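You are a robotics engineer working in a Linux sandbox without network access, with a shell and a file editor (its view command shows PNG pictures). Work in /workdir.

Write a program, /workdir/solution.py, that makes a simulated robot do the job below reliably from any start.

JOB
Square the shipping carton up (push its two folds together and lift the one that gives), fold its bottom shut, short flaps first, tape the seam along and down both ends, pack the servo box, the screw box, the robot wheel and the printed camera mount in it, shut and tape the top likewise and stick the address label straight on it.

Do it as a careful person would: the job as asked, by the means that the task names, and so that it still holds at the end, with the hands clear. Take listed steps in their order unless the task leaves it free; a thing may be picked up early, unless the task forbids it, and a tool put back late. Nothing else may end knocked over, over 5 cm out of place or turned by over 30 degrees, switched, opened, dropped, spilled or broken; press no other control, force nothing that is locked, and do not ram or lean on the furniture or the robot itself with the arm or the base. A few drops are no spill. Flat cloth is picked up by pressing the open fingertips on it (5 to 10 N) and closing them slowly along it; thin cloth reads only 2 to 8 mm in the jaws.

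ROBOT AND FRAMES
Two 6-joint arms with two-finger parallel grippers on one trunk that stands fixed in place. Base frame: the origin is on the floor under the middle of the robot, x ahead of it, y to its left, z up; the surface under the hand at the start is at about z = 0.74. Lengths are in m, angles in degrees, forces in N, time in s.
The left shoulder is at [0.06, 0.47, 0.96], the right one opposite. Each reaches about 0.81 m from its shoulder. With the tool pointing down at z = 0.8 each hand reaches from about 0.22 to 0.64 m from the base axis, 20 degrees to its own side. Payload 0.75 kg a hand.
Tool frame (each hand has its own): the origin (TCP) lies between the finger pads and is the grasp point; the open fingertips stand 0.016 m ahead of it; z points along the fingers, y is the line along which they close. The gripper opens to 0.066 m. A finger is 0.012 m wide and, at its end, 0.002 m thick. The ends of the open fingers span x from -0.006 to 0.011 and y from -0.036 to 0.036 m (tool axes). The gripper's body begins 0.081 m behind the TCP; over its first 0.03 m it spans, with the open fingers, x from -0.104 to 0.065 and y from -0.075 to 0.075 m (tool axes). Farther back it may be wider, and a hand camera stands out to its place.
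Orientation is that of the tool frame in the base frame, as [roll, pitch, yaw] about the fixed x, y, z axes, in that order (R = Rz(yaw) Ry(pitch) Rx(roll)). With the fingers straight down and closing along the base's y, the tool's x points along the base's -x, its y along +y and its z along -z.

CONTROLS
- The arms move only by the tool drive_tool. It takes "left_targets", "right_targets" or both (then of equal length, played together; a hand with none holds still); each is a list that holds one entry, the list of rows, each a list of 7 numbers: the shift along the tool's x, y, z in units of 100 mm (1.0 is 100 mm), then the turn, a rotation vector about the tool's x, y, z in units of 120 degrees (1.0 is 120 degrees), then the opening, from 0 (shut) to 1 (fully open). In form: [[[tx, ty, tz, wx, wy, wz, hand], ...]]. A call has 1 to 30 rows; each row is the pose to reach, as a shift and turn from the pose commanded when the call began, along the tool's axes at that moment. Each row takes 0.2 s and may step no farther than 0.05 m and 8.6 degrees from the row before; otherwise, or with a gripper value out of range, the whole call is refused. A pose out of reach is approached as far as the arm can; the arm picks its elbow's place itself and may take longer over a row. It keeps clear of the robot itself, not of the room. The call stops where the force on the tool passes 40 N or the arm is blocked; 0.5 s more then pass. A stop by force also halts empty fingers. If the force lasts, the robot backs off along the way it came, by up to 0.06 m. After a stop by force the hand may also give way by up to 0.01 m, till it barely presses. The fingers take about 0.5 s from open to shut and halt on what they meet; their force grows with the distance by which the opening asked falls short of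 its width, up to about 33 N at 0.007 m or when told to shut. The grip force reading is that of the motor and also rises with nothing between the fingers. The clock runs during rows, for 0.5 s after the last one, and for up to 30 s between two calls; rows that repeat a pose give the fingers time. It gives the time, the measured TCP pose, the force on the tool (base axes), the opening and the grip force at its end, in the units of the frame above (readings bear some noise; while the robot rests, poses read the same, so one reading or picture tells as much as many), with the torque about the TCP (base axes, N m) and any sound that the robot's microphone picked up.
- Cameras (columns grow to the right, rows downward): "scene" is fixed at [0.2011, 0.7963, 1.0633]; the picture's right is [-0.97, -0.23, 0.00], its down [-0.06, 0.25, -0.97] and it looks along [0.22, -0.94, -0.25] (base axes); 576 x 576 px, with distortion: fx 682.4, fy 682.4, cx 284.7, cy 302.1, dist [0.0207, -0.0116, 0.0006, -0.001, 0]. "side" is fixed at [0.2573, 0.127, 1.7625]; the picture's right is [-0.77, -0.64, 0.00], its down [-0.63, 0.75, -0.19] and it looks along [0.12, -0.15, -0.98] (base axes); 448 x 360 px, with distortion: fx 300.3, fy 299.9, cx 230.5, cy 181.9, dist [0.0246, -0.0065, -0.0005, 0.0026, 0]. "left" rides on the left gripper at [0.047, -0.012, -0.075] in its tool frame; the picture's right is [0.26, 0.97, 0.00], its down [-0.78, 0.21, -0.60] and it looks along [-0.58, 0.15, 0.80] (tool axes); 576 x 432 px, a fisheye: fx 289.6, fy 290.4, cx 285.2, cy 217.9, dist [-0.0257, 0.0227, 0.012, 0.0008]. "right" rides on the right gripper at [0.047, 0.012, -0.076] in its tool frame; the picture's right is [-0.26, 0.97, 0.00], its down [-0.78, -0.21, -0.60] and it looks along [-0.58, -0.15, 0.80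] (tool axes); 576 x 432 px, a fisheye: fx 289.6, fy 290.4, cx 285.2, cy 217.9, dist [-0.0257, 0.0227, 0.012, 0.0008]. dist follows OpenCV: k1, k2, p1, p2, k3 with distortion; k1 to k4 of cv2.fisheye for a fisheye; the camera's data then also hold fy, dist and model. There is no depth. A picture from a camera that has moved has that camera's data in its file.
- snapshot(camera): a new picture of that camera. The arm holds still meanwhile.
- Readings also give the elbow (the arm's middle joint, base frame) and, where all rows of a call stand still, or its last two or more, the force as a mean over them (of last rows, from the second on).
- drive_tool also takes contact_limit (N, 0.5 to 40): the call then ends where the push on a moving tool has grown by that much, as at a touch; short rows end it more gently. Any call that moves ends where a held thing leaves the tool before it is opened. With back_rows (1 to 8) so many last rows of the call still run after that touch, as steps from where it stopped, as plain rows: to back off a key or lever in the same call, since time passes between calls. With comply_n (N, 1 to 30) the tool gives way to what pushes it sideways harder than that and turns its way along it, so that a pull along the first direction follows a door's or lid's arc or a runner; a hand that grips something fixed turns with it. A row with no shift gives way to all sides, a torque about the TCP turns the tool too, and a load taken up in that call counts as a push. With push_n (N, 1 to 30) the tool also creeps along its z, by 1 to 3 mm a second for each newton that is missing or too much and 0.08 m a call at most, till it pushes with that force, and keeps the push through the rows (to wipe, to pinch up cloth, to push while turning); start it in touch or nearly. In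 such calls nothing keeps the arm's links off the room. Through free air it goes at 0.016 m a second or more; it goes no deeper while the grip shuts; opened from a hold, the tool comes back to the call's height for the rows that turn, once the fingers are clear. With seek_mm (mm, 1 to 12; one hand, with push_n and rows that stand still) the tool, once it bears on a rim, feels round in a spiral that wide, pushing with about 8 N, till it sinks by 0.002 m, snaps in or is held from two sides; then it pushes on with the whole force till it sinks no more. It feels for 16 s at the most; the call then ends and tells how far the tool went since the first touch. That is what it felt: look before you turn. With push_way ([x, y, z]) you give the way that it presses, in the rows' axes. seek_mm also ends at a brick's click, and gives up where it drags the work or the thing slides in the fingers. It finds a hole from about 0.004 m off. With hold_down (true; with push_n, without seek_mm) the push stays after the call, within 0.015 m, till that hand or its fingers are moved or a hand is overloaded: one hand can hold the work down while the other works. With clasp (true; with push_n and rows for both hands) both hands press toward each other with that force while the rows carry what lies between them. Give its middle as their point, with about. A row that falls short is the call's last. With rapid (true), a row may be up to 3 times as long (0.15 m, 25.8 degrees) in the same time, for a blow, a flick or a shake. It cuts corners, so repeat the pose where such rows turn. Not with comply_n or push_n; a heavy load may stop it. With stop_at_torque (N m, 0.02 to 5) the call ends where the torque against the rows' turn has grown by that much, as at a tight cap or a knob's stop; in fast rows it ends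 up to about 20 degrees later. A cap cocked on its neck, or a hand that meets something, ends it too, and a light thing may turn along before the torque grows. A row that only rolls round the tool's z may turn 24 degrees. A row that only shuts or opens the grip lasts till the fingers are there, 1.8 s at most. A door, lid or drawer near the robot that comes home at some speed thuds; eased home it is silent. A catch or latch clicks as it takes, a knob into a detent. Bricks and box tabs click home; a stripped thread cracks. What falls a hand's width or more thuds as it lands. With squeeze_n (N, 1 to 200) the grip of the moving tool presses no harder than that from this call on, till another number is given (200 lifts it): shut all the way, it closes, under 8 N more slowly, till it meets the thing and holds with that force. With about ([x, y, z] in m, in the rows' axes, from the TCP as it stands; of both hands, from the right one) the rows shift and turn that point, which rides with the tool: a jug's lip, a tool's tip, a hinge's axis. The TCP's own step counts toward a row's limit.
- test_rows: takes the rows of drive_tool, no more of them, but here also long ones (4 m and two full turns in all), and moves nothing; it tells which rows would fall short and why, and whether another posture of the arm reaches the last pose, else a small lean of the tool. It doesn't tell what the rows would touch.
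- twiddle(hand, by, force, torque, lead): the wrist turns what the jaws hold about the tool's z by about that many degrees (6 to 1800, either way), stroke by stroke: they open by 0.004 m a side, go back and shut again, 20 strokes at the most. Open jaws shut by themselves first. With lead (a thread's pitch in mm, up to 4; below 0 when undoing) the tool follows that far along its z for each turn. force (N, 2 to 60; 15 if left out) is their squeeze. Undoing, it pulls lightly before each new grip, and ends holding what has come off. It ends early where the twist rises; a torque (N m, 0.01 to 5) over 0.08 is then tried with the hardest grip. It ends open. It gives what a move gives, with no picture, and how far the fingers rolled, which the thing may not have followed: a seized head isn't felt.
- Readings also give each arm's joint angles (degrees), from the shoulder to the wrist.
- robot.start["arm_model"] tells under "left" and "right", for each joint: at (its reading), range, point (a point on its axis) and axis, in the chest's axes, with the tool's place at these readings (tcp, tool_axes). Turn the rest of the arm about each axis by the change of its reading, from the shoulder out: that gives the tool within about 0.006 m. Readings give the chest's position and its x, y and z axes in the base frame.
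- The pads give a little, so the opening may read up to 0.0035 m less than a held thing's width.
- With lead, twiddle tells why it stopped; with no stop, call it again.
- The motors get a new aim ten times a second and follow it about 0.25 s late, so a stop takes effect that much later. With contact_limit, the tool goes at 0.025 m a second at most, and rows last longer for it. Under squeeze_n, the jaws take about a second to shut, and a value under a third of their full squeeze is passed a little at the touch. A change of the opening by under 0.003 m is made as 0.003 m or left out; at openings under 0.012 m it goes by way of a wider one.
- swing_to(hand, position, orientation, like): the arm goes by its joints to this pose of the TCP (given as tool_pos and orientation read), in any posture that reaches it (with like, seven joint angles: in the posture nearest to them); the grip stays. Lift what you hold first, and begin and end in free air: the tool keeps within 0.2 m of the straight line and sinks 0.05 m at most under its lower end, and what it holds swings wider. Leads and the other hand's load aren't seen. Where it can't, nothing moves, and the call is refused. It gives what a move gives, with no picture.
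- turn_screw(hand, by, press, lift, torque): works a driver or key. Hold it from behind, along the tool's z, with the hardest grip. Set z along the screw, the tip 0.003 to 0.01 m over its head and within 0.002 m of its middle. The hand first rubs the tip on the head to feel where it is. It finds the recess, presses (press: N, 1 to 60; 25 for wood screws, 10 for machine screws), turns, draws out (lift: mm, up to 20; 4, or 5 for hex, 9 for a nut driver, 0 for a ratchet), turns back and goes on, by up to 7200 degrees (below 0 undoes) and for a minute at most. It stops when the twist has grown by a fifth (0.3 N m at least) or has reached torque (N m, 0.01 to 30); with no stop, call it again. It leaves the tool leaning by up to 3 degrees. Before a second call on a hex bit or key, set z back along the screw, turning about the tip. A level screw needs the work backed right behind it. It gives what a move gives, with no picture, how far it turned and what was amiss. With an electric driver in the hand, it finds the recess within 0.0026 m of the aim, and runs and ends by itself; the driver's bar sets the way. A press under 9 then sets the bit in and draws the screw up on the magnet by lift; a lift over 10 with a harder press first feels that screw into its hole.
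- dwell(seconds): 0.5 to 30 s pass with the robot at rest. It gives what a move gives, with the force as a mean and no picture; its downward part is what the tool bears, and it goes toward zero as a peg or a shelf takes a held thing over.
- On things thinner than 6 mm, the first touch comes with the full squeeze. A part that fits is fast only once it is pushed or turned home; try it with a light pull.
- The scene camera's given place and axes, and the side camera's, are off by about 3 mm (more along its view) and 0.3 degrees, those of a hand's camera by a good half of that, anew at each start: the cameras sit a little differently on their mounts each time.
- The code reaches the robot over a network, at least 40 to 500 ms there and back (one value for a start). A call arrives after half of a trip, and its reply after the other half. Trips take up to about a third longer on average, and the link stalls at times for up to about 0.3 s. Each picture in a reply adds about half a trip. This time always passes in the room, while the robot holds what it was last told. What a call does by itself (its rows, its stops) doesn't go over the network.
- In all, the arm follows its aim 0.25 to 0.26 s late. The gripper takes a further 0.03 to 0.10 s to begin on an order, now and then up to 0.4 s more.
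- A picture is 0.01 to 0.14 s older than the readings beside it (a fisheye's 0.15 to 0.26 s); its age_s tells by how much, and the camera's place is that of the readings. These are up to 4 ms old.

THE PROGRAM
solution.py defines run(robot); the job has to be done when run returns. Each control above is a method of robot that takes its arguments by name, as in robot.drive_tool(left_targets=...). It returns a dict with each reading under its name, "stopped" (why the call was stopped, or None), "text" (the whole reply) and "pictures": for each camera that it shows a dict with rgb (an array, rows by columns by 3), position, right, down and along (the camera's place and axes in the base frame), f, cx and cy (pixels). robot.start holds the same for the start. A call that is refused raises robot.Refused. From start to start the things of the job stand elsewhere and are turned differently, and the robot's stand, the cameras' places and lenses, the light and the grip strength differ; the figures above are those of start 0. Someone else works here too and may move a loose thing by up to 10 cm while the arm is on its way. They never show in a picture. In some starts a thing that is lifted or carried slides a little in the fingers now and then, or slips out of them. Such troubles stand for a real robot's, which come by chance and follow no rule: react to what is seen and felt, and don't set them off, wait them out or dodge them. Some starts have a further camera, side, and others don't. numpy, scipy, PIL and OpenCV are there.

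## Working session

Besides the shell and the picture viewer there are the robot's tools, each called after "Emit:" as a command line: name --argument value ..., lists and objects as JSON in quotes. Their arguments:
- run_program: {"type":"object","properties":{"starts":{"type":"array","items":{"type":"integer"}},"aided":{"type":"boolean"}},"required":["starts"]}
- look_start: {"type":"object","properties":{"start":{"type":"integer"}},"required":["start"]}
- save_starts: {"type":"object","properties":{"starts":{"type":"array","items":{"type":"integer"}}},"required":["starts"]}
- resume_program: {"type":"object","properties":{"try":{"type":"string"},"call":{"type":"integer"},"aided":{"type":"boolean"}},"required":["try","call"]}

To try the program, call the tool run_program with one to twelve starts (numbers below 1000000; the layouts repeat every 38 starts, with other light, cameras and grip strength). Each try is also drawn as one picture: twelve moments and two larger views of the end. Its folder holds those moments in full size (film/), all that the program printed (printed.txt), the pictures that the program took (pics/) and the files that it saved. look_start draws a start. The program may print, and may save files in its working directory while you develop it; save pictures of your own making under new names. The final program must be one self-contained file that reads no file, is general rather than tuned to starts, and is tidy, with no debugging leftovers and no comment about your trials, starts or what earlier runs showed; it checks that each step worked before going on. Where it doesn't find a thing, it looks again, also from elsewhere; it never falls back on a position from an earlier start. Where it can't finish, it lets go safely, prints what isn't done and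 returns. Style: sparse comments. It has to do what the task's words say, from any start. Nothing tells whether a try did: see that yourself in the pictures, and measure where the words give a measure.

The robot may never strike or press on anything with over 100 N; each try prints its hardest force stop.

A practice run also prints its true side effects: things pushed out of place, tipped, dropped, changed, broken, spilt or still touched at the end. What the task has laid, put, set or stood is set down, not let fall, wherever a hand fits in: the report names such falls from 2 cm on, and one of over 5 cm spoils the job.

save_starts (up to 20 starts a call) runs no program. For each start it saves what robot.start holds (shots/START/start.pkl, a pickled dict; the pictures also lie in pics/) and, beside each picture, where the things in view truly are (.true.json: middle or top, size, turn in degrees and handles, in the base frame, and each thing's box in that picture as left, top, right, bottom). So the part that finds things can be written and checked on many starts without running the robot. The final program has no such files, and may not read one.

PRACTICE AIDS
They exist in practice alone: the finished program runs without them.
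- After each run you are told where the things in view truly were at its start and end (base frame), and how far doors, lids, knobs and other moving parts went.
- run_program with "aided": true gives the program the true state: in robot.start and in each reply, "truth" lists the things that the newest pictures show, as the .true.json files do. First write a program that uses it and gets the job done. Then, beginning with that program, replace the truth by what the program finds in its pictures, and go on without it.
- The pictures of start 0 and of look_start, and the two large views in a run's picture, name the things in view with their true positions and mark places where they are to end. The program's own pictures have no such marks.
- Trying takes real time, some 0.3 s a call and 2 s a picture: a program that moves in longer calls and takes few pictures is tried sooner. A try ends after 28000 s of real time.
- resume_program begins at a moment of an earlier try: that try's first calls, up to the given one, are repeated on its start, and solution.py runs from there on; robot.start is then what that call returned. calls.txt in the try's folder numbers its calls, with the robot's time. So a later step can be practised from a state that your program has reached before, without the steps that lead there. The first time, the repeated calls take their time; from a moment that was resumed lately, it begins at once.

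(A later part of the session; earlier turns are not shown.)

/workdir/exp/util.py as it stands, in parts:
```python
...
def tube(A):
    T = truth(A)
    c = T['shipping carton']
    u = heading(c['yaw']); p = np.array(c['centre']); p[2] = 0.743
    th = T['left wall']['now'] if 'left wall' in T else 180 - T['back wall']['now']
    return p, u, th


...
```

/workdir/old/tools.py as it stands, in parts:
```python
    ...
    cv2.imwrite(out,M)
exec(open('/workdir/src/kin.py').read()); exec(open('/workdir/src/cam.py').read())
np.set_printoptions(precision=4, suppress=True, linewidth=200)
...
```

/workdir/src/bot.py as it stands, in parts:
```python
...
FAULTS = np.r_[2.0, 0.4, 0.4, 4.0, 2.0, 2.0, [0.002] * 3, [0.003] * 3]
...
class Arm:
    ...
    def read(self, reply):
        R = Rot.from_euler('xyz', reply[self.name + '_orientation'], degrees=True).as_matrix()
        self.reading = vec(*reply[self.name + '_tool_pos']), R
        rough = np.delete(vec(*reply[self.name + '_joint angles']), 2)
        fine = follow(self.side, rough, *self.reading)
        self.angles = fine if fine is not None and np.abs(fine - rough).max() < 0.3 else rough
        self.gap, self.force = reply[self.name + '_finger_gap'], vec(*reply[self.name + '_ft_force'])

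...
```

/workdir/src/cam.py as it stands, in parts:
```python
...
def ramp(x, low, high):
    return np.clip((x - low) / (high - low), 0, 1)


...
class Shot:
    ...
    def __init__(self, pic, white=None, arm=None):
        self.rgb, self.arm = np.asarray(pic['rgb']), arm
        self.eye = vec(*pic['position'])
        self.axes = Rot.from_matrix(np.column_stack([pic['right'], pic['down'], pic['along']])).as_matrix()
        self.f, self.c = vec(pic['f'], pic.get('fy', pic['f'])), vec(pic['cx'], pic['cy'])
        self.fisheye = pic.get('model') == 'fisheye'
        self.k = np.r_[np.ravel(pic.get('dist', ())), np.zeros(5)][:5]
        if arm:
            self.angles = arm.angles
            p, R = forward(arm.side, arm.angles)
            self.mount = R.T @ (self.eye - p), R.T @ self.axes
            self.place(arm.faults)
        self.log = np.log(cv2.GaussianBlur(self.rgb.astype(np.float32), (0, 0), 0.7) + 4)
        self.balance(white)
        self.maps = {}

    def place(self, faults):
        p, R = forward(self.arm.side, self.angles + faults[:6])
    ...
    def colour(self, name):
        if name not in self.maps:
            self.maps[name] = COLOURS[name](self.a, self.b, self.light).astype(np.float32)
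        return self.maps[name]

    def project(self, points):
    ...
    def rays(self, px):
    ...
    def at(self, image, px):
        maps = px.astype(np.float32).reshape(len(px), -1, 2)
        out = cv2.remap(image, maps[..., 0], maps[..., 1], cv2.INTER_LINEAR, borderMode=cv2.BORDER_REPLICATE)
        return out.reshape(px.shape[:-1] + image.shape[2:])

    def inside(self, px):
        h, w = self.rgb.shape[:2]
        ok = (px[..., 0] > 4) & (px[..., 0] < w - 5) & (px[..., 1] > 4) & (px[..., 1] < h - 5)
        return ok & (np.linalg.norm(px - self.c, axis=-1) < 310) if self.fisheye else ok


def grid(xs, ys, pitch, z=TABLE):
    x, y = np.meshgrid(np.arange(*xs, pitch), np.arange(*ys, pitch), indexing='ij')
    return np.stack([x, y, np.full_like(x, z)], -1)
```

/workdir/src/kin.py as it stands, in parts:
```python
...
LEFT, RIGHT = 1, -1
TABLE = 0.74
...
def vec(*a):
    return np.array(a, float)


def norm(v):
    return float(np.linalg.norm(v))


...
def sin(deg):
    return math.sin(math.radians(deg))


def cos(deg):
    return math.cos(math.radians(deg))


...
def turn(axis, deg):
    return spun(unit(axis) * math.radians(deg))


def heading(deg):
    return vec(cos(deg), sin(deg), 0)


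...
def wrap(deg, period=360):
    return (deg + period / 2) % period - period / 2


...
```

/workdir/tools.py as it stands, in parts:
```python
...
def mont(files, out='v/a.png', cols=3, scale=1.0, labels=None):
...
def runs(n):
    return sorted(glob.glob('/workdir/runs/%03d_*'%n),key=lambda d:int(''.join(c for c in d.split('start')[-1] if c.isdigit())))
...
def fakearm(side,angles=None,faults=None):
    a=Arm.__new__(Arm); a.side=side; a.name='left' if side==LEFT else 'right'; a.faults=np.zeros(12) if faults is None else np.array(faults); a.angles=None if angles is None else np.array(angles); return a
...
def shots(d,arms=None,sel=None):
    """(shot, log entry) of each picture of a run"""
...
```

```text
truly, at the start (base frame, m): shipping carton middle [0.409, -0.137, 0.742], turned -111.0 degrees; servo box middle [0.329, 0.258, 0.754], turned -133.0 degrees; shipping carton inside top [0.367, -0.121, 0.818], turned -111.0 degrees; screw box middle [0.312, 0.117, 0.756], turned 95.0 degrees; robot wheel middle [0.438, 0.05, 0.751], turned -105.0 degrees; printed camera mount middle [0.449, 0.181, 0.757], turned -19.0 degrees; address label middle [0.561, 0.134, 0.815], turned -106.0 degrees; shipping carton left wall middle [0.42, -0.109, 0.748], turned to 2.0 degrees (shut 90.0, open 0.0); shipping carton left bottom flap middle [0.341, -0.078, 0.748], turned to 0.0 degrees (shut 90.0, open 0.0); shipping carton front bottom flap middle [0.326, -0.105, 0.742], turned to 0.0 degrees (shut 90.0, open 0.0); shipping carton left top flap middle [0.499, -0.14, 0.748], turned to 0.0 degrees (shut 90.0, open 0.0); shipping carton front top flap middle [0.492, -0.17, 0.742], turned to 0.0 degrees (shut 90.0, open 0.0); shipping carton back wall middle [0.354,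 -0.277, 0.751], turned to 178.0 degrees (shut 90.0, open 0.0); shipping carton back bottom flap middle [0.272, -0.245, 0.751], turned to 0.0 degrees (shut 90.0, open 0.0); shipping carton back top flap middle [0.437, -0.309, 0.751], turned to 0.0 degrees (shut 90.0, open 0.0); shipping carton right bottom flap middle [0.264, -0.274, 0.744], turned to -0.0 degrees (shut 90.0, open 0.0)
truly, at the end (base frame, m): shipping carton middle [0.409, -0.137, 0.742], turned -111.0 degrees; servo box middle [0.329, 0.258, 0.754], turned -133.0 degrees; shipping carton inside top [0.367, -0.121, 0.818], turned -111.0 degrees; screw box middle [0.312, 0.117, 0.756], turned 95.0 degrees; robot wheel middle [0.438, 0.05, 0.751], turned -105.0 degrees; printed camera mount middle [0.449, 0.181, 0.757], turned -19.0 degrees; address label middle [0.561, 0.134, 0.815], turned -106.0 degrees; shipping carton back bottom flap middle [0.272, -0.245, 0.751], turned to 0.0 degrees (shut 90.0, open 0.0); shipping carton back wall middle [0.354, -0.277, 0.751], turned to 178.0 degrees (shut 90.0, open 0.0); shipping carton right bottom flap middle [0.264, -0.274, 0.744], turned to -0.0 degrees (shut 90.0, open 0.0); shipping carton back top flap middle [0.437, -0.309, 0.751], turned to 0.0 degrees (shut 90.0, open 0.0); shipping carton front bottom flap middle [0.326, -0.105, 0.742], turned to 0.0 degrees (shut 90.0, open 0.0); shipping carton left bottom flap middle [0.341, -0.078, 0.748], turned to 0.0 degrees (shut 90.0, open 0.0); shipping carton left wall middle [0.42, -0.109, 0.748], turned to 2.0 degrees (shut 90.0, open 0.0); shipping carton front top flap middle [0.492, -0.17, 0.742], turned to 0.0 degrees (shut 90.0, open 0.0); shipping carton left top flap middle [0.499, -0.14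, 0.748], turned to 0.0 degrees (shut 90.0, open 0.0)
truly, parts that move: shipping carton left wall turns from 90 (shut) to 0 (open) degrees: 2 at the start, 2 to 2 on the way, 2 at the end; shipping carton left bottom flap turns from 90 (shut) to 0 (open) degrees: 0 at the start, 0 to 0 on the way, 0 at the end; shipping carton front bottom flap turns from 90 (shut) to 0 (open) degrees: 0 at the start, 0 to 0 on the way, 0 at the end; shipping carton left top flap turns from 90 (shut) to 0 (open) degrees: 0 at the start, 0 to 0 on the way, 0 at the end; shipping carton front top flap turns from 90 (shut) to 0 (open) degrees: 0 at the start, 0 to 0 on the way, 0 at the end; shipping carton back wall turns from 90 (shut) to 0 (open) degrees: 178 at the start, 178 to 178 on the way, 178 at the end; shipping carton back bottom flap turns from 90 (shut) to 0 (open) degrees: 0 at the start, 0 to 0 on the way, 0 at the end; shipping carton back top flap turns from 90 (shut) to 0 (open) degrees: 0 at the start, 0 to 0 on the way, 0 at the end

start 10: the program ran to its end; ended at 15 s after 14 calls; force stops 0; side effects: none; picture: runs/046_start10/film.png
truly, at the start (base frame, m): shipping carton middle [0.415, -0.225, 0.742], turned -90.0 degrees; servo box middle [0.32, 0.165, 0.754], turned 62.0 degrees; shipping carton inside top [0.37, -0.225, 0.818], turned -90.0 degrees; screw box middle [0.422, 0.062, 0.756], turned -65.0 degrees; robot wheel middle [0.295, 0.071, 0.751], turned -43.0 degrees; printed camera mount middle [0.495, 0.114, 0.757], turned -165.0 degrees; address label middle [0.54, 0.0, 0.815], turned -90.0 degrees; shipping carton left wall middle [0.415, -0.195, 0.748], turned to 2.0 degrees (shut 90.0, open 0.0); shipping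 carton left bottom flap middle [0.33, -0.195, 0.748], turned to 0.0 degrees (shut 90.0, open 0.0); shipping carton front bottom flap middle [0.326, -0.225, 0.742], turned to 0.0 degrees (shut 90.0, open 0.0); shipping carton back wall middle [0.415, -0.375, 0.751], turned to 178.0 degrees (shut 90.0, open 0.0); shipping carton back bottom flap middle [0.326, -0.375, 0.751], turned to 0.0 degrees (shut 90.0, open 0.0); shipping carton left top flap middle [0.5, -0.195, 0.748], turned to 0.0 degrees (shut 90.0, open 0.0); shipping carton front top flap middle [0.504, -0.225, 0.742], turned to 0.0 degrees (shut 90.0, open 0.0); shipping carton right wall middle [0.415, -0.405, 0.744], turned to 2.0 degrees (shut 90.0, open 0.0); shipping carton back top flap middle [0.504, -0.375, 0.751], turned to 0.0 degrees (shut 90.0, open 0.0)
truly, at the end (base frame, m): shipping carton middle [0.415, -0.225, 0.742], turned -90.0 degrees; servo box middle [0.32, 0.165, 0.754], turned 62.0 degrees; shipping carton inside top [0.37, -0.225, 0.818], turned -90.0 degrees; screw box middle [0.422, 0.062, 0.756], turned -65.0 degrees; robot wheel middle [0.295, 0.071, 0.751], turned -43.0 degrees; printed camera mount middle [0.495, 0.114, 0.757], turned -165.0 degrees; address label middle [0.54, 0.0, 0.815], turned -90.0 degrees; shipping carton left bottom flap middle [0.33, -0.195, 0.748], turned to 0.0 degrees (shut 90.0, open 0.0); shipping carton front bottom flap middle [0.326, -0.225, 0.742], turned to 0.0 degrees (shut 90.0, open 0.0); shipping carton back bottom flap middle [0.326, -0.375, 0.751], turned to 0.0 degrees (shut 90.0, open 0.0); shipping carton left wall middle [0.415, -0.195, 0.748], turned to 2.0 degrees (shut 90.0, open 0.0); shipping carton right bottom flap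 middle [0.33, -0.405, 0.744], turned to -0.0 degrees (shut 90.0, open 0.0); shipping carton back wall middle [0.415, -0.375, 0.751], turned to 178.0 degrees (shut 90.0, open 0.0); shipping carton right wall middle [0.415, -0.405, 0.744], turned to 2.0 degrees (shut 90.0, open 0.0); shipping carton left top flap middle [0.5, -0.195, 0.748], turned to 0.0 degrees (shut 90.0, open 0.0); shipping carton front top flap middle [0.504, -0.225, 0.742], turned to 0.0 degrees (shut 90.0, open 0.0)
truly, parts that move: shipping carton left wall turns from 90 (shut) to 0 (open) degrees: 2 at the start, 2 to 2 on the way, 2 at the end; shipping carton left bottom flap turns from 90 (shut) to 0 (open) degrees: 0 at the start, 0 to 0 on the way, 0 at the end; shipping carton front bottom flap turns from 90 (shut) to 0 (open) degrees: 0 at the start, 0 to 0 on the way, 0 at the end; shipping carton back wall turns from 90 (shut) to 0 (open) degrees: 178 at the start, 178 to 178 on the way, 178 at the end; shipping carton back bottom flap turns from 90 (shut) to 0 (open) degrees: 0 at the start, 0 to 0 on the way, 0 at the end; shipping carton left top flap turns from 90 (shut) to 0 (open) degrees: 0 at the start, 0 to 0 on the way, 0 at the end; shipping carton front top flap turns from 90 (shut) to 0 (open) degrees: 0 at the start, 0 to 0 on the way, 0 at the end; shipping carton right wall turns from 90 (shut) to 0 (open) degrees: 2 at the start, 2 to 2 on the way, 2 at the end

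start 11: the program ran to its end; ended at 17 s after 14 calls; force stops 0; side effects: none; picture: runs/046_start11/film.png
truly, at the start (base frame, m): shipping carton middle [0.403, -0.086, 0.742], turned -68.0 degrees; servo box middle [0.33, 0.103, 0.754], turned -75.0 degrees; shipping carton inside top [0.361, -0.102, 0.818], turned -68.0 degrees; screw box middle [0.505, 0.148, 0.756], turned 91.0 degrees; robot wheel middle [0.503, 0.279, 0.751], turned -98.0 degrees; printed camera mount middle [0.432, 0.201, 0.757], turned -119.0 degrees; address label middle [0.585, 0.095, 0.815], turned -98.0 degrees; shipping carton left bottom flap middle [0.313, -0.089, 0.748], turned to 0.0 degrees (shut 90.0, open 0.0); shipping carton front bottom flap middle [0.32, -0.118, 0.742], turned to 0.0 degrees (shut 90.0, open 0.0); shipping carton left wall middle [0.392, -0.058, 0.748], turned to 2.0 degrees (shut 90.0, open 0.0); shipping carton back bottom flap middle [0.376, -0.258, 0.751], turned to 0.0 degrees (shut 90.0, open 0.0); shipping carton back wall middle [0.458, -0.225, 0.751], turned to 178.0 degrees (shut 90.0, open 0.0); shipping carton right bottom flap middle [0.39, -0.284, 0.744], turned to -0.0 degrees (shut 90.0, open 0.0); shipping carton left top flap middle [0.471, -0.026, 0.748], turned to 0.0 degrees (shut 90.0, open 0.0); shipping carton front top flap middle [0.485, -0.053, 0.742], turned to 0.0 degrees (shut 90.0, open 0.0); shipping carton right wall middle [0.469, -0.253, 0.744], turned to 2.0 degrees (shut 90.0, open 0.0)
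truly, at the end (base frame, m): shipping carton middle [0.403, -0.086, 0.742], turned -68.0 degrees; servo box middle [0.33, 0.103, 0.754], turned -75.0 degrees; shipping carton inside top [0.361, -0.102, 0.818], turned -68.0 degrees; screw box middle [0.505, 0.148, 0.756], turned 91.0 degrees; robot wheel middle [0.503, 0.279, 0.751], turned -98.0 degrees; printed camera mount middle [0.432, 0.201, 0.757], turned -119.0 degrees; address label middle [0.585, 0.095, 0.815], turned -98.0 degrees; shipping carton back bottom flap middle [0.376, -0.258, 0.751], turned to 0.0 degrees (shut 90.0, open 0.0); shipping carton right bottom flap middle [0.39, -0.284, 0.744], turned to -0.0 degrees (shut 90.0, open 0.0); shipping carton front bottom flap middle [0.32, -0.118, 0.742], turned to 0.0 degrees (shut 90.0, open 0.0); shipping carton back wall middle [0.458, -0.225, 0.751], turned to 178.0 degrees (shut 90.0, open 0.0); shipping carton left bottom flap middle [0.313, -0.089, 0.748], turned to 0.0 degrees (shut 90.0, open 0.0); shipping carton right wall middle [0.469, -0.253, 0.744], turned to 2.0 degrees (shut 90.0, open 0.0); shipping carton left wall middle [0.392, -0.058, 0.748], turned to 2.0 degrees (shut 90.0, open 0.0); shipping carton left top flap middle [0.471, -0.026, 0.748], turned to 0.0 degrees (shut 90.0, open 0.0); shipping carton back top flap middle [0.541, -0.192, 0.751], turned to 0.0 degrees (shut 90.0, open 0.0)
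truly, parts that move: shipping carton left bottom flap turns from 90 (shut) to 0 (open) degrees: 0 at the start, 0 to 0 on the way, 0 at the end; shipping carton front bottom flap turns from 90 (shut) to 0 (open) degrees: 0 at the start, 0 to 0 on the way, 0 at the end; shipping carton left wall turns from 90 (shut) to 0 (open) degrees: 2 at the start, 2 to 2 on the way, 2 at the end; shipping carton back bottom flap turns from 90 (shut) to 0 (open) degrees: 0 at the start, 0 to 0 on the way, 0 at the end; shipping carton back wall turns from 90 (shut) to 0 (open) degrees: 178 at the start, 178 to 178 on the way, 178 at the end; shipping carton right bottom flap turns from 90 (shut) to 0 (open) degrees: -0 at the start, -0 to -0 on the way, -0 at the end; shipping carton left top flap turns from 90 (shut) to 0 (open) degrees: 0 at the start, 0 to 0 on the way, 0 at the end; shipping carton front top flap turns from 90 (shut) to 0 (open) degrees: 0 at the start, 0 to 0 on the way, 0 at the end

start 12: the program ran to its end; ended at 15 s after 14 calls; force stops 0; side effects: none; picture: runs/046_start12/film.png
truly, at the start (base frame, m): shipping carton middle [0.42, -0.156, 0.742], turned -90.0 degrees; servo box middle [0.352, 0.071, 0.754], turned 174.0 degrees; shipping carton inside top [0.375, -0.156, 0.818], turned -90.0 degrees; screw box middle [0.35, -0.006, 0.756], turned -94.0 degrees; robot wheel middle [0.465, 0.078, 0.751], turned -90.0 degrees; printed camera mount middle [0.556, 0.154, 0.757], turned 26.0 degrees; address label middle [0.566, 0.05, 0.815], turned -91.0 degrees; shipping carton left bottom flap middle [0.335, -0.126, 0.748], turned to 0.0 degrees (shut 90.0, open 0.0); shipping carton front bottom flap middle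 [0.331, -0.156, 0.742], turned to 0.0 degrees (shut 90.0, open 0.0); shipping carton left wall middle [0.42, -0.126, 0.748], turned to 2.0 degrees (shut 90.0, open 0.0); shipping carton back bottom flap middle [0.331, -0.306, 0.751], turned to 0.0 degrees (shut 90.0, open 0.0); shipping carton back wall middle [0.42, -0.306, 0.751], turned to 178.0 degrees (shut 90.0, open 0.0); shipping carton left top flap middle [0.505, -0.126, 0.748], turned to 0.0 degrees (shut 90.0, open 0.0); shipping carton front top flap middle [0.509, -0.156, 0.742], turned to 0.0 degrees (shut 90.0, open 0.0); shipping carton back top flap middle [0.509, -0.306, 0.751], turned to 0.0 degrees (shut 90.0, open 0.0); label feeder middle [0.592, 0.05, 0.777], turned -91.0 degrees
truly, at the end (base frame, m): shipping carton middle [0.42, -0.156, 0.742], turned -90.0 degrees; servo box middle [0.352, 0.071, 0.754], turned 174.0 degrees; shipping carton inside top [0.375, -0.156, 0.818], turned -90.0 degrees; screw box middle [0.35, -0.006, 0.756], turned -94.0 degrees; robot wheel middle [0.465, 0.078, 0.751], turned -90.0 degrees; printed camera mount middle [0.556, 0.154, 0.757], turned 26.0 degrees; address label middle [0.566, 0.05, 0.815], turned -91.0 degrees; shipping carton back bottom flap middle [0.331, -0.306, 0.751], turned to 0.0 degrees (shut 90.0, open 0.0); shipping carton front bottom flap middle [0.331, -0.156, 0.742], turned to 0.0 degrees (shut 90.0, open 0.0); shipping carton back wall middle [0.42, -0.306, 0.751], turned to 178.0 degrees (shut 90.0, open 0.0); shipping carton left bottom flap middle [0.335, -0.126, 0.748], turned to 0.0 degrees (shut 90.0, open 0.0); shipping carton left wall middle [0.42, -0.126, 0.748], turned to 2.0 degrees (shut 90.0, open 0.0); shipping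 carton back top flap middle [0.509, -0.306, 0.751], turned to 0.0 degrees (shut 90.0, open 0.0); shipping carton front top flap middle [0.509, -0.156, 0.742], turned to 0.0 degrees (shut 90.0, open 0.0); shipping carton left top flap middle [0.505, -0.126, 0.748], turned to 0.0 degrees (shut 90.0, open 0.0); label feeder middle [0.592, 0.05, 0.777], turned -91.0 degrees
truly, parts that move: shipping carton left bottom flap turns from 90 (shut) to 0 (open) degrees: 0 at the start, 0 to 0 on the way, 0 at the end; shipping carton front bottom flap turns from 90 (shut) to 0 (open) degrees: 0 at the start, 0 to 0 on the way, 0 at the end; shipping carton left wall turns from 90 (shut) to 0 (open) degrees: 2 at the start, 2 to 2 on the way, 2 at the end; shipping carton back bottom flap turns from 90 (shut) to 0 (open) degrees: 0 at the start, 0 to 0 on the way, 0 at the end; shipping carton back wall turns from 90 (shut) to 0 (open) degrees: 178 at the start, 178 to 178 on the way, 178 at the end; shipping carton left top flap turns from 90 (shut) to 0 (open) degrees: 0 at the start, 0 to 0 on the way, 0 at the end; shipping carton front top flap turns from 90 (shut) to 0 (open) degrees: 0 at the start, 0 to 0 on the way, 0 at the end; shipping carton back top flap turns from 90 (shut) to 0 (open) degrees: 0 at the start, 0 to 0 on the way, 0 at the end
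```

```bash
cd /workdir; python3 -c "
from tools import *
mont(['start0/pics/000_scene.png','shots/8/pics/000_scene.png','shots/37/pics/000_scene.png'],cols=3,scale=0.9)
print([ (i,len(glob.glob('shots/%d/pics/*side.png'%i))) for i in range(38) if not glob.glob('shots/%d/pics/*side.png'%i)])
print(open('shots/8/pics/000_scene.json').read())
"
```

```text
[]
{"position": [-0.067, 0.5083, 1.1184], "right": [-0.7737, -0.6336, 0.0], "down": [-0.1763, 0.2153, -0.9605], "along": [0.6085, -0.7431, -0.2783], "f": 799.3, "cx": 284.7, "cy": 302.1, "fy": 799.3, "dist": [0.0207, -0.0116, 0.0006, -0.001, 0], "model": "radial", "age_s": 0.053}
```

View /workdir/v/a.png

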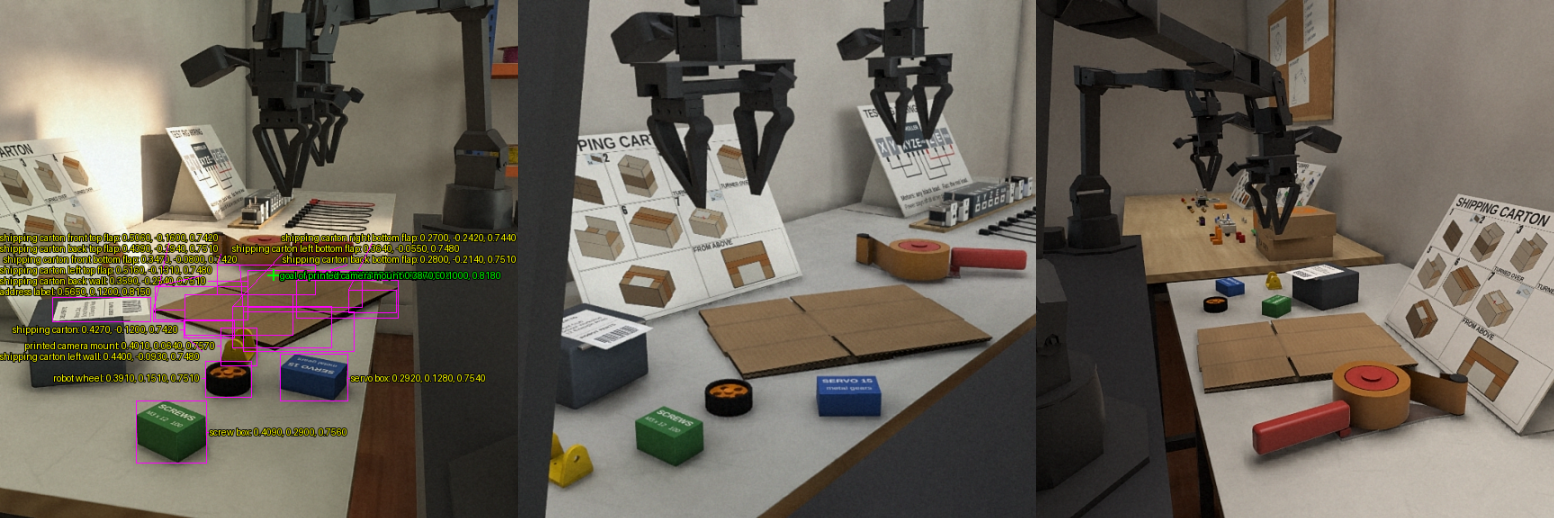

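```bash
cd /workdir; cat > src/see.py <<'E'


# ----------------------------------------------------------- model fitting

def block(centre, axes, size):
    """The six faces of a cuboid, each as a corner and two sides."""
    e = (axes * np.asarray(size)).T
    low = centre - e.sum(0) / 2
    return np.array([[low + k * e[i], e[i - 1], e[i - 2]] for i in range(3) for k in (0, 1)])


def hits(eye, rays, faces):
    """Distance along each ray to each face, infinite where it misses."""
    n = np.cross(faces[:, 1], faces[:, 2])
    nn = (n * n).sum(1)[:, None]
    first, second = np.cross(faces[:, 2], n) / nn, np.cross(n, faces[:, 1]) / nn
    rel = eye - faces[:, 0]
    t = -(rel * n).sum(1) / (rays @ n.T + 1e-15)
    s, r = (rel * first).sum(1) + t * (rays @ first.T), (rel * second).sum(1) + t * (rays @ second.T)
    return np.where((t > 0) & (s >= 0) & (s <= 1) & (r >= 0) & (r <= 1), t, np.inf)


class Edges:
    """Points on the visible edges of some faces, each matched to an edge in the picture."""

    def __init__(self, shot, colour, faces, reach):
        self.shot = shot
        spacing = 0.01 if colour == 'card' else 0.005
        index, place, way = [], [], []
        for i in range(len(faces)):
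            for k in (0, 1):
                n = max(1, round(norm(faces[i, 1 + k]) / spacing))
                for side in (0, 1):
                    for t in (np.arange(n) + 0.5) / n:
                        index.append(i)
                        place.append((1, t, side) if k == 0 else (1, side, t))
                        way.append(1 + k)
        self.index, self.place = np.array(index), np.array(place)
        points = self.points(faces)
        px = shot.project(points)
        along = shot.project(points + faces[self.index, way] * 1e-3) - px
        normal = np.column_stack([along[:, 1], -along[:, 0]]) / (np.linalg.norm(along, axis=1)[:, None] + 1e-12)
        depth = np.linalg.norm(points - shot.eye, axis=1)
        seen = hits(shot.eye, (points - shot.eye) / depth[:, None], faces).min(1) > depth - 0.004
        seen &= shot.inside(px) & ((points - shot.eye) @ shot.axes[:, 2] > 0.2 * depth)
        fore, aft, *close = (hits(shot.eye, shot.rays(px + k * normal), faces) for k in (3.5, -3.5, 0.7, -0.7))
        free = [np.isinf(t.min(1)) for t in (fore, aft, *close)]
        outline = (free[0] != free[1]) & np.where(free[0], free[2], free[3])
        n = np.cross(faces[:, 1], faces[:, 2])
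        n /= np.linalg.norm(n, axis=1)[:, None]
        crease = ~free[0] & ~free[1] & (np.abs((n[fore.argmin(1)] * n[aft.argmin(1)]).sum(1)) < 0.85)
        keep = seen & (outline | crease)
        normal[free[1]] *= -1
        self.index, self.place, self.found, self.normal, self.outline = (
            v[keep] for v in (self.index, self.place, px, normal, outline))
        self.sure = self.shown = np.zeros(0)
        if keep.any():
            self.search(colour, reach)

    def points(self, faces):
        return np.einsum('ij,ijk->ik', self.place, faces[self.index])

    def search(self, colour, reach):
        shot, k = self.shot, np.arange(-reach - 4, reach + 4.1)
        line = self.found[:, None] + k[None, :, None] * self.normal[:, None]
        log, own = shot.at(shot.log, line), shot.at(shot.colour(colour), line)
        blind = 1 - shot.inside(line) * (1 if colour in ('slate', 'pale') else 1 - shot.at(shot.colour('dark'), line))
        step = np.linalg.norm(log[:, 2:] - log[:, :-2], axis=2)
        before, step, after = step[:, 2:-4], step[:, 3:-3], step[:, 4:-2]
        inner, outer = np.maximum(own[:, :-8], own[:, 1:-7]), np.minimum(own[:, 8:], own[:, 7:-1])
        hidden = np.maximum(blind[:, 8:], blind[:, :-8])
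        fits = np.where(self.outline[:, None], inner * (1 - 0.8 * outer), 0.5 * inner * outer) * (1 - hidden)
        score = fits * np.tanh(step / 0.25) * (step >= before) * (step > after)
        best = (score * np.exp(-0.7 * (k[4:-4] / reach) ** 2)).argmax(1)
        pick = (np.arange(len(best)), best)
        shift = k[4:-4][best] + 0.5 * (before[pick] - after[pick]) / np.minimum(before[pick] - 2 * step[pick] + after[pick], -1e-6)
        self.found = self.found + shift[:, None] * self.normal
        self.sure, self.shown = score[pick], self.outline & (hidden[:, reach] < 0.5)

    def misses(self, faces):
        return ((self.shot.project(self.points(faces)) - self.found) * self.normal).sum(1)


class Fit:
    """Moves the numbers x of a model, which gives (colour, faces) pairs, till its edges meet those in the pictures."""

    def __init__(self, shots, model, x, sigma, reaches=(14, 9, 6, 4, 3), prior=None):
        x, sigma = np.array(x, float), np.array(sigma, float)
        prior = x if prior is None else prior
        for reach in reaches:
            edges = [(i, Edges(shot, *part, reach)) for i, part in enumerate(model(x)) for shot in shots]
            sure = np.concatenate([e.sure for _, e in edges])

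            def misses(x):
                parts = model(x)
                return np.concatenate([e.misses(parts[i][1]) for i, e in edges])
            r = misses(x)
            J = np.column_stack([misses(x + d) - r for d in np.diag(sigma) * 1e-3]) * 1e3
            step = np.zeros(len(x))
            for scale in (1, 0.6, 0.4, 0.3):
                weight = sure / (1 + ((r + J @ step) / (scale * reach)) ** 2) ** 2 / (0.5 * reach) ** 2
                H = J.T @ (J * weight[:, None]) + np.eye(len(x))
                step = -np.linalg.solve(H, J.T @ (weight * r) + (x - prior) / sigma)
            x = x + sigma * step
        met = (np.abs(misses(x)) < 2) & (sure > 0.15)
        shown = np.concatenate([e.shown for _, e in edges]) > 0
        self.x, self.spread = x, sigma * np.sqrt(np.diag(np.linalg.inv(H)))
        self.count, self.share = int(met.sum()), (met & shown).sum() / (shown.sum() + 5)


def spot(shots, colour, z, patches, xs, ys, yaws, pitch=0.003):
    """The best match, seen from above, of rectangles (weight, x, y, length, width): x, y, yaw and its score."""
    n = math.ceil(max(math.hypot(abs(x) + a / 2, abs(y) + b / 2) for _, x, y, a, b in patches) / pitch)
    points = grid((xs[0] - n * pitch, xs[1] + n * pitch), (ys[0] - n * pitch, ys[1] + n * pitch), pitch, z)
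    votes = count = 0
    for shot in shots:
        px = shot.project(points)
        seen = shot.inside(px) * ramp(np.linalg.norm(points - shot.eye, axis=-1), 0.8, 0.35)
        votes, count = votes + seen * (2 * shot.at(shot.colour(colour), px) - 1), count + seen
    plan = (votes / (count + 0.3)).astype(np.float32)
    cells, best = (np.indices((2 * n + 1,) * 2) - n) * pitch, (0, 0, 0, -1)
    for yaw in yaws:
        u, w = cells[0] * cos(yaw) + cells[1] * sin(yaw), cells[1] * cos(yaw) - cells[0] * sin(yaw)
        mask = np.zeros(u.shape, np.float32)
        for weight, x, y, a, b in patches:
            mask[(np.abs(u - x) < a / 2) & (np.abs(w - y) < b / 2)] = weight
        mask = np.where(mask > 0, mask / mask[mask > 0].sum(), -mask / mask[mask < 0].sum()) / 2
        _, score, _, (j, i) = cv2.minMaxLoc(cv2.matchTemplate(plan, mask, cv2.TM_CCORR))
        best = max(best, (*points[i + n, j + n, :2], yaw, score), key=lambda b: b[3])
    return vec(*best[:3]), best[3]


def ringed(length, width, ring):
    return (-1, 0, 0, length + 2 * ring, width + 2 * ring), (1, 0, 0, length, width)
E
python3 - <<'E'
s=open('/workdir/src/cam.py').read()
s=s.replace("""        self.maps = {}

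    def place""","""        self.maps = {}

    def place""")
s=s.replace("""        self.rgb, self.arm = np.asarray(pic['rgb']), arm
""","""        self.rgb, self.arm, self.fingers = np.asarray(pic['rgb']), arm, None
""")
s=s.replace("""        return ok & (np.linalg.norm(px - self.c, axis=-1) < 310) if self.fisheye else ok
""","""        if self.fingers is not None:
            ok &= self.at(self.fingers, px) < 0.5
        return ok & (np.linalg.norm(px - self.c, axis=-1) < 310) if self.fisheye else ok
""")
open('/workdir/src/cam.py','w').write(s)
E
cat > t1.py <<'E'
from tools import *
D=runs(45)+runs(46)
ims=[]
for d in D[:12]:
    S=shots(d,sel=range(8))
    for side in (0,):
        ss=[s for s,j in S[side::2]]
        s=ss[0]
        print(d[-8:],[s.white.round(2) for s,j in S])
        m=np.max([s.light for s in ss],0)
        ims.append(np.hstack([s.rgb[...,::-1],cv2.cvtColor(((m<-0.6)*255).astype(np.uint8),cv2.COLOR_GRAY2BGR)]))
mont(ims,cols=3,scale=0.5)
E
python3 t1.py
```

```text
5_start0 [array([ 0.02, -0.13], dtype=float32), array([ 0.08, -0.15], dtype=float32), array([ 0.02, -0.13], dtype=float32), array([ 0.07, -0.14], dtype=float32), array([ 0.04, -0.14], dtype=float32), array([ 0.05, -0.13], dtype=float32), array([ 0.02, -0.14], dtype=float32), array([ 0.07, -0.13], dtype=float32)]
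6_start1 [array([ 0.25, -0.2 ], dtype=float32), array([ 0.09, -0.11], dtype=float32), array([ 0.25, -0.2 ], dtype=float32), array([ 0.09, -0.11], dtype=float32), array([ 0.25, -0.2 ], dtype=float32), array([ 0.08, -0.11], dtype=float32), array([ 0.25, -0.2 ], dtype=float32), array([ 0.08, -0.11], dtype=float32)]
6_start2 [array([ 0.01, -0.09], dtype=float32), array([ 0.04, -0.12], dtype=float32), array([ 0.  , -0.09], dtype=float32), array([ 0.04, -0.12], dtype=float32), array([ 0.  , -0.09], dtype=float32), array([ 0.04, -0.12], dtype=float32), array([ 0.01, -0.09], dtype=float32), array([ 0.04, -0.12], dtype=float32)]
6_start3 [array([ 0.05, -0.1 ], dtype=float32), array([ 0.  , -0.09], dtype=float32), array([ 0.05, -0.09], dtype=float32), array([ 0.  , -0.09], dtype=float32), array([ 0.05, -0.1 ], dtype=float32), array([-0.  , -0.09], dtype=float32), array([ 0.05, -0.1 ], dtype=float32), array([-0.  , -0.09], dtype=float32)]
6_start4 [array([-0.  , -0.03], dtype=float32), array([-0.01, -0.03], dtype=float32), array([-0.  , -0.03], dtype=float32), array([-0.01, -0.04], dtype=float32), array([-0.  , -0.03], dtype=float32), array([-0.01, -0.04], dtype=float32), array([-0.  , -0.03], dtype=float32), array([-0.01, -0.04], dtype=float32)]
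6_start5 [array([ 0.06, -0.09], dtype=float32), array([ 0.  , -0.07], dtype=float32), array([ 0.06, -0.09], dtype=float32), array([ 0.  , -0.07], dtype=float32), array([ 0.06, -0.09], dtype=float32), array([ 0.  , -0.07], dtype=float32), array([ 0.06, -0.1 ], dtype=float32), array([ 0.  , -0.07], dtype=float32)]
6_start6 [array([ 0.04, -0.03], dtype=float32), array([-0.02,  0.01], dtype=float32), array([ 0.05, -0.03], dtype=float32), array([-0.02,  0.  ], dtype=float32), array([ 0.05, -0.03], dtype=float32), array([-0.02,  0.  ], dtype=float32), array([ 0.04, -0.03], dtype=float32), array([-0.02, -0.  ], dtype=float32)]
6_start7 [array([ 0.06, -0.11], dtype=float32), array([ 0.03, -0.07]), array([ 0.06, -0.11], dtype=float32), array([-0.04, -0.04], dtype=float32), array([ 0.06, -0.1 ], dtype=float32), array([-0.05, -0.04], dtype=float32), array([ 0.06, -0.11], dtype=float32), array([-0.04, -0.03], dtype=float32)]
6_start8 [array([ 0.06, -0.08], dtype=float32), array([ 0.02, -0.04], dtype=float32), array([ 0.06, -0.08], dtype=float32), array([ 0.02, -0.04], dtype=float32), array([ 0.06, -0.08], dtype=float32), array([ 0.01, -0.04], dtype=float32), array([ 0.06, -0.08], dtype=float32), array([ 0.02, -0.04], dtype=float32)]
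6_start9 [array([ 0.02, -0.08], dtype=float32), array([ 0.01, -0.07], dtype=float32), array([ 0.01, -0.08], dtype=float32), array([ 0.01, -0.07], dtype=float32), array([ 0.02, -0.08], dtype=float32), array([ 0.01, -0.07], dtype=float32), array([ 0.02, -0.09], dtype=float32), array([ 0.01, -0.07], dtype=float32)]
_start10 [array([ 0.09, -0.11], dtype=float32), array([ 0.05, -0.09], dtype=float32), array([ 0.1 , -0.11], dtype=float32), array([ 0.05, -0.09], dtype=float32), array([ 0.1 , -0.11], dtype=float32), array([ 0.05, -0.09], dtype=float32), array([ 0.1 , -0.11], dtype=float32), array([ 0.05, -0.09], dtype=float32)]
_start11 [array([ 0.04, -0.04], dtype=float32), array([ 0.04, -0.03], dtype=float32), array([ 0.04, -0.04], dtype=float32), array([ 0.04, -0.04], dtype=float32), array([ 0.04, -0.04], dtype=float32), array([ 0.03, -0.03], dtype=float32), array([ 0.04, -0.04], dtype=float32), array([ 0.04, -0.03], dtype=float32)]
```

View /workdir/v/a.png

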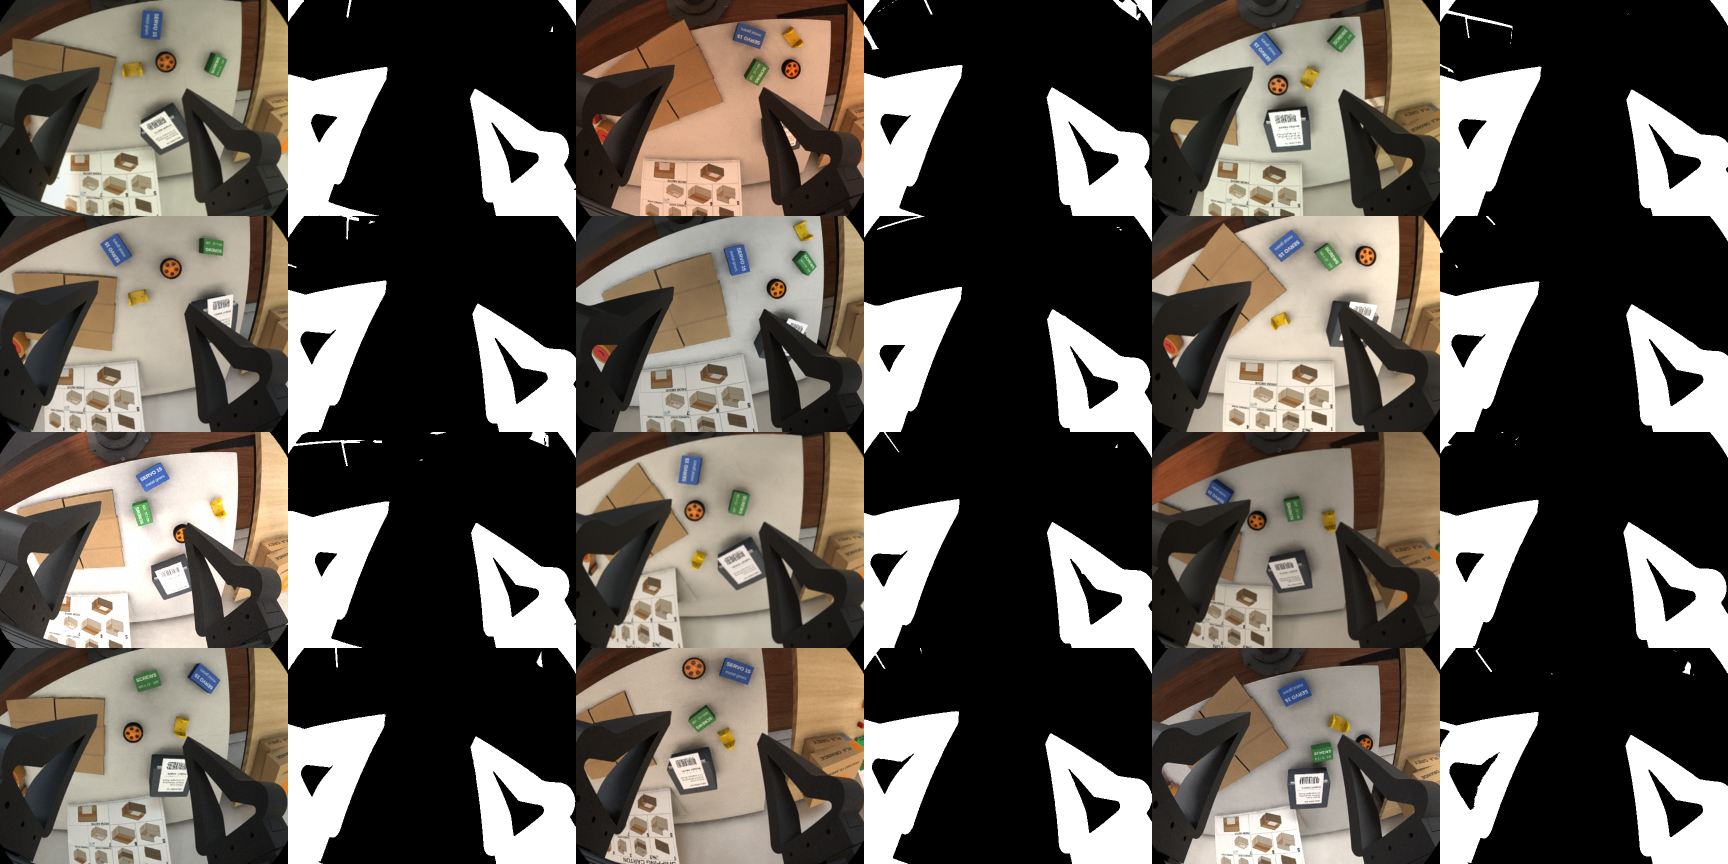

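```bash
cd /workdir; cat > src/shapes.py <<'E'


# -------------------------------------------------------------- the things

LONG, WIDE, TALL, FLAP, CARD = 0.21, 0.15, 0.101, 0.0755, 0.0035
ITEMS = {'servo box': ('blue', vec(0.068, 0.046, 0.028)), 'screw box': ('green', vec(0.056, 0.040, 0.032)),
         'robot wheel': ('orange', vec(0.053, 0.053, 0.022)), 'camera mount': ('yellow', vec(0.048, 0.036, 0.035))}
LABEL, LABEL_Z = vec(0.114, 0.076), 0.815
GUN_Z = TABLE + 0.029


def carton(origin, axes, square=90.0, near=(0, 0, 0, 0), far=(0, 0, 0, 0)):
    """Walls, then the flaps at +z (near) and at -z (far), each in the order -y, +x, +y, -x; z runs through the tube."""
    slope = heading(square)
    corner = -(LONG * X + WIDE * slope) / 2
    walls, flaps = [], {1: [], -1: []}
    for i, (way, length) in enumerate(((X, LONG), (slope, WIDE), (-X, LONG), (-slope, WIDE))):
        out = vec(way[1], -way[0], 0)
        high = TALL / 2 - 0.004 * (i % 2)
        lap = CARD * sin(square)
        walls.append([corner + CARD * out - lap * way - high * Z, (length + 2 * lap) * way, 2 * high * Z])
        for end, angles in ((1, near), (-1, far)):
            c, s = cos(angles[i]), sin(angles[i])
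            flaps[end].append([corner + CARD * 0.75 * (out * c + end * Z * s) + 0.002 * way + end * high * Z,
                               (length - 0.004) * way, FLAP * (end * Z * c - out * s)])
        corner = corner + length * way
    faces = np.array(walls + flaps[1] + flaps[-1]) @ axes.T
    faces[:, 0] += origin
    return faces


def lying(x, y, yaw, square=2.0):
    """The tube on its front wall, whose middle is at x, y."""
    u = heading(yaw)
    centre = vec(x, y, TABLE + CARD) + WIDE / 2 * (u * cos(square) + Z * sin(square))
    return 'card', carton(centre, np.column_stack([u, Z, np.cross(u, Z)]), square)


def item(name, x, y, yaw):
    colour, size = ITEMS[name]
    axes = turn(Z, yaw)
    if colour != 'yellow':
        return colour, block(vec(x, y, TABLE + size[2] / 2), axes, size)
    u, w = axes.T[:2] * size[:2, None]
    corner = vec(x, y, TABLE + 0.002) - (u + w) / 2
    return colour, np.array([[corner, u, w]] + [[corner + k * u + 0.2 * w, 0.6 * w, 0.03 * Z] for k in (0, 1)])


def label(x, y, yaw, z=LABEL_Z):
    u, w = turn(Z, yaw).T[:2] * LABEL[:, None]
    return 'pale', np.array([[vec(x, y, z) - (u + w) / 2, u, w]])


def handle(x, y, yaw):
    axes = turn(Z, yaw)
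    return 'red', block(vec(x, y, GUN_Z) + axes @ vec(-0.0915, -0.018, 0), axes, (0.123, 0.02, 0.033))
E
cat > src/scene.py <<'E'


# ------------------------------------------------------------------ finding

PLACE = vec(0.02, 0.02, 15)


def spot_flat(shots):
    (x, y, yaw), score = spot(shots, 'card', TABLE, ringed(0.36, 0.25, 0.04), (0.25, 0.65), (-0.55, 0.2), range(-175, 5, 5), 0.006)
    return np.r_[(x, y) - WIDE / 2 * heading(yaw)[:2], yaw], score


def spot_item(shots, name, xs=(0.2, 0.7), ys=(-0.3, 0.42)):
    colour, size = ITEMS[name]
    patches = ringed(0.032, 0.032, 0.014) if colour == 'orange' else ringed(*size[:2], 0.018)
    return spot(shots, colour, TABLE + size[2] * (1 if colour == 'orange' else 0.6), patches, xs, ys, range(0, 180, 15))


def calibrate(arms, shots):
    """Finds each arm's joint and camera offsets as those with which all its pictures agree about the flat carton and two boxes."""
    def placed(found, which):
        for arm, faults in zip(which, found.reshape(-1, 12)):
            for shot in shots[arm]:
                shot.place(faults)

    left, right = arms
    flat_at, _ = spot_flat(shots[right])
    first = Fit(shots[right], lambda x: placed(x[3:], [right]) or [lying(*x[:3])],
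                np.r_[flat_at, right.faults], np.r_[PLACE * 2, FAULTS], (36, 28, 22, 16, 12, 8, 5))
    boxes = list(ITEMS)[:2]

    def things(x):
        return [lying(*x[:3])] + [item(name, *x[3 + 3 * i:6 + 3 * i]) for i, name in enumerate(boxes)]
    places = np.r_[first.x[:3], np.concatenate([spot_item(shots[left], name)[0] for name in boxes])]
    second = Fit(shots[left], lambda x: placed(x[9:], [left]) or things(x),
                 np.r_[places, left.faults], np.r_[PLACE * 0.5, PLACE * 2, PLACE * 2, FAULTS], (36, 28, 22, 16, 12, 8, 5))
    both = Fit(shots[left] + shots[right], lambda x: placed(x[9:], arms) or things(x), np.r_[second.x, first.x[3:]],
               np.r_[np.tile(PLACE * 2, 3), FAULTS, FAULTS], (16, 10, 6, 4, 3), np.r_[second.x[:9], np.zeros(24)])
    left.faults, right.faults = both.x[9:].reshape(2, 12)
    placed(both.x[9:], arms)
    return both
E
cat > t1.py <<'E'
import os; os.environ['PARTS']='kin cam bot see shapes scene'
from tools import *
import time
def load(d):
    A={'left':fakearm(LEFT),'right':fakearm(RIGHT)}
    S=shots(d,A,sel=range(8)); T=things([j for s,j in S])
    sh={A[n]:[s for s,j in S if j['pic'][0]==n] for n in A}
    for a,ss in sh.items():
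        m=cv2.dilate((np.max([s.light for s in ss],0)<-0.6).astype(np.float32),np.ones((5,5)))
        for s in ss: s.fingers=m
    return A,sh,T
if __name__=='__main__':
  out={}
  for d in runs(45)+runs(46):
    A,sh,T=load(d); t=time.time()
    f=calibrate([A['left'],A['right']],sh)
    tr=[np.r_[T[n]['centre'][:2],T[n]['yaw']] for n in ('shipping carton','servo box','screw box')]
    e=f.x[:9].reshape(3,3)-tr; e[:,2]=wrap(e[:,2],180)/1000
    print(d.split('_')[-1],'%.1fs n%d %.2f'%(time.time()-t,f.count,f.share),(e*1000).round(1).tolist(),A['left'].faults[:6].round(1),A['right'].faults[:6].round(1))
    out[d]=(A['left'].faults,A['right'].faults)
  print(f.spread)
  pickle.dump(out,open('faults.pkl','wb'))
E
python3 t1.py
```

```text
start0 1.2s n1582 0.97 [[-5.7, 2.7, 0.2], [-5.5, 1.5, -0.2], [-5.3, 3.2, 0.6]] [-0.   0.1 -0.4  0.7 -0.2  1.1] [-0.5 -0.1  0.2  2.8  0.4  4.3]
start1 1.2s n1933 0.97 [[-3.7, -1.3, -0.3], [-4.8, -1.1, -0.1], [-5.0, -1.2, 0.4]] [-0.4 -0.1 -0.2  2.   0.4  0.3] [ 1.3  0.1  0.2 -3.2  0.  -1.7]
start2 1.1s n1819 0.99 [[-2.8, 1.4, -0.0], [-3.2, 0.7, 0.2], [-3.3, 1.3, -0.3]] [-0.7  0.  -0.   1.1  1.2 -2.4] [ 0.8  0.1 -0.1 -1.1 -0.  -0.3]
start3 1.0s n1721 0.99 [[-5.9, -0.3, -0.6], [-5.5, 0.9, -0.1], [-3.9, 2.1, 0.1]] [ 0.5 -0.1  0.1 -0.5  0.7  0.5] [-0.6 -0.1  0.1  1.3  1.6  3.2]
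start4 1.0s n1926 0.98 [[-9.4, 13.3, 1.8], [-13.6, 9.7, 1.5], [-19.4, 14.4, 2.1]] [-0.8  0.3 -0.1 -0.2  2.7 -3.2] [ 1.8  0.3 -0.1  1.8 -2.7  0. ]
start5 1.0s n1541 0.93 [[-3.4, -0.2, -0.5], [-4.4, -0.2, 0.1], [-3.7, 1.3, -0.4]] [ 1.1 -0.5 -0.8 -0.3 -1.1 -0.8] [-0.5 -0.1  0.3  1.4  0.9  4.8]
start6 1.0s n1881 0.95 [[2.0, 2.9, 0.4], [0.9, 2.1, 0.2], [1.9, 2.5, 0.1]] [-0.7 -0.5 -0.   0.9  1.4 -0.8] [ 1.6  0.1  0.1 -2.8 -1.4  0.4]
start7 1.0s n1972 0.98 [[-2.4, -2.0, -0.1], [-2.4, -1.2, -0.7], [-1.4, -0.2, -0.4]] [-0.3 -0.1 -0.1  1.5  0.5  1.9] [-0.1 -0.1 -0.1 -0.3  0.8  1.2]
start8 1.1s n2369 0.98 [[-4.0, -4.8, -0.5], [-2.0, -2.2, -1.2], [2.3, -1.9, -0.4]] [ 0.6 -0.1  0.3  0.4 -2.2 -0.4] [-0.6 -0.2  0.3 -0.8  1.4  4.6]
start9 1.1s n1580 0.98 [[-9.2, 1.0, 0.1], [-11.7, 2.1, -0.0], [-10.1, 0.3, 0.6]] [ 0.7  0.2 -0.2  0.2 -0.1 -2.3] [ 1.4  0.3  0.3 -0.7 -0.5  0.7]
start10 1.1s n1926 0.99 [[-2.8, 2.2, -0.1], [-2.6, 3.5, 0.5], [-1.8, 2.9, -0.7]] [ 1.5  0.3  0.2 -4.4 -1.4  1. ] [-0.3 -0.1  0.1  0.9  1.3  2.5]
start11 1.2s n1712 0.90 [[-1.9, 1.0, -0.2], [-2.9, 0.3, -0.4], [5.9, -7.6, 90.0]] [-0.4 -0.2 -0.1  1.6  0.8 -0.7] [-0.5  0.1  0.2  2.3 -0.2 -3.3]
start12 1.1s n1986 0.96 [[1.6, -1.9, -0.2], [1.7, -2.7, -0.7], [1.6, -2.1, -0.5]] [ 0.2 -0.  -0.1  1.1 -1.9  0.9] [ 0.4  0.2  0.  -1.1 -0.8  0.1]
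[0.0012 0.0012 0.1901 0.0015 0.001  0.3389 0.0013 0.001  0.4216 0.0936 0.223  0.2535 0.0586 0.1124 0.2419 0.0009 0.0007 0.0009 0.0015 0.0019 0.003  0.167  0.2279 0.2287 0.0544 0.1129 0.2179 0.0009
 0.0009 0.0007 0.0018 0.0018 0.003 ]
```

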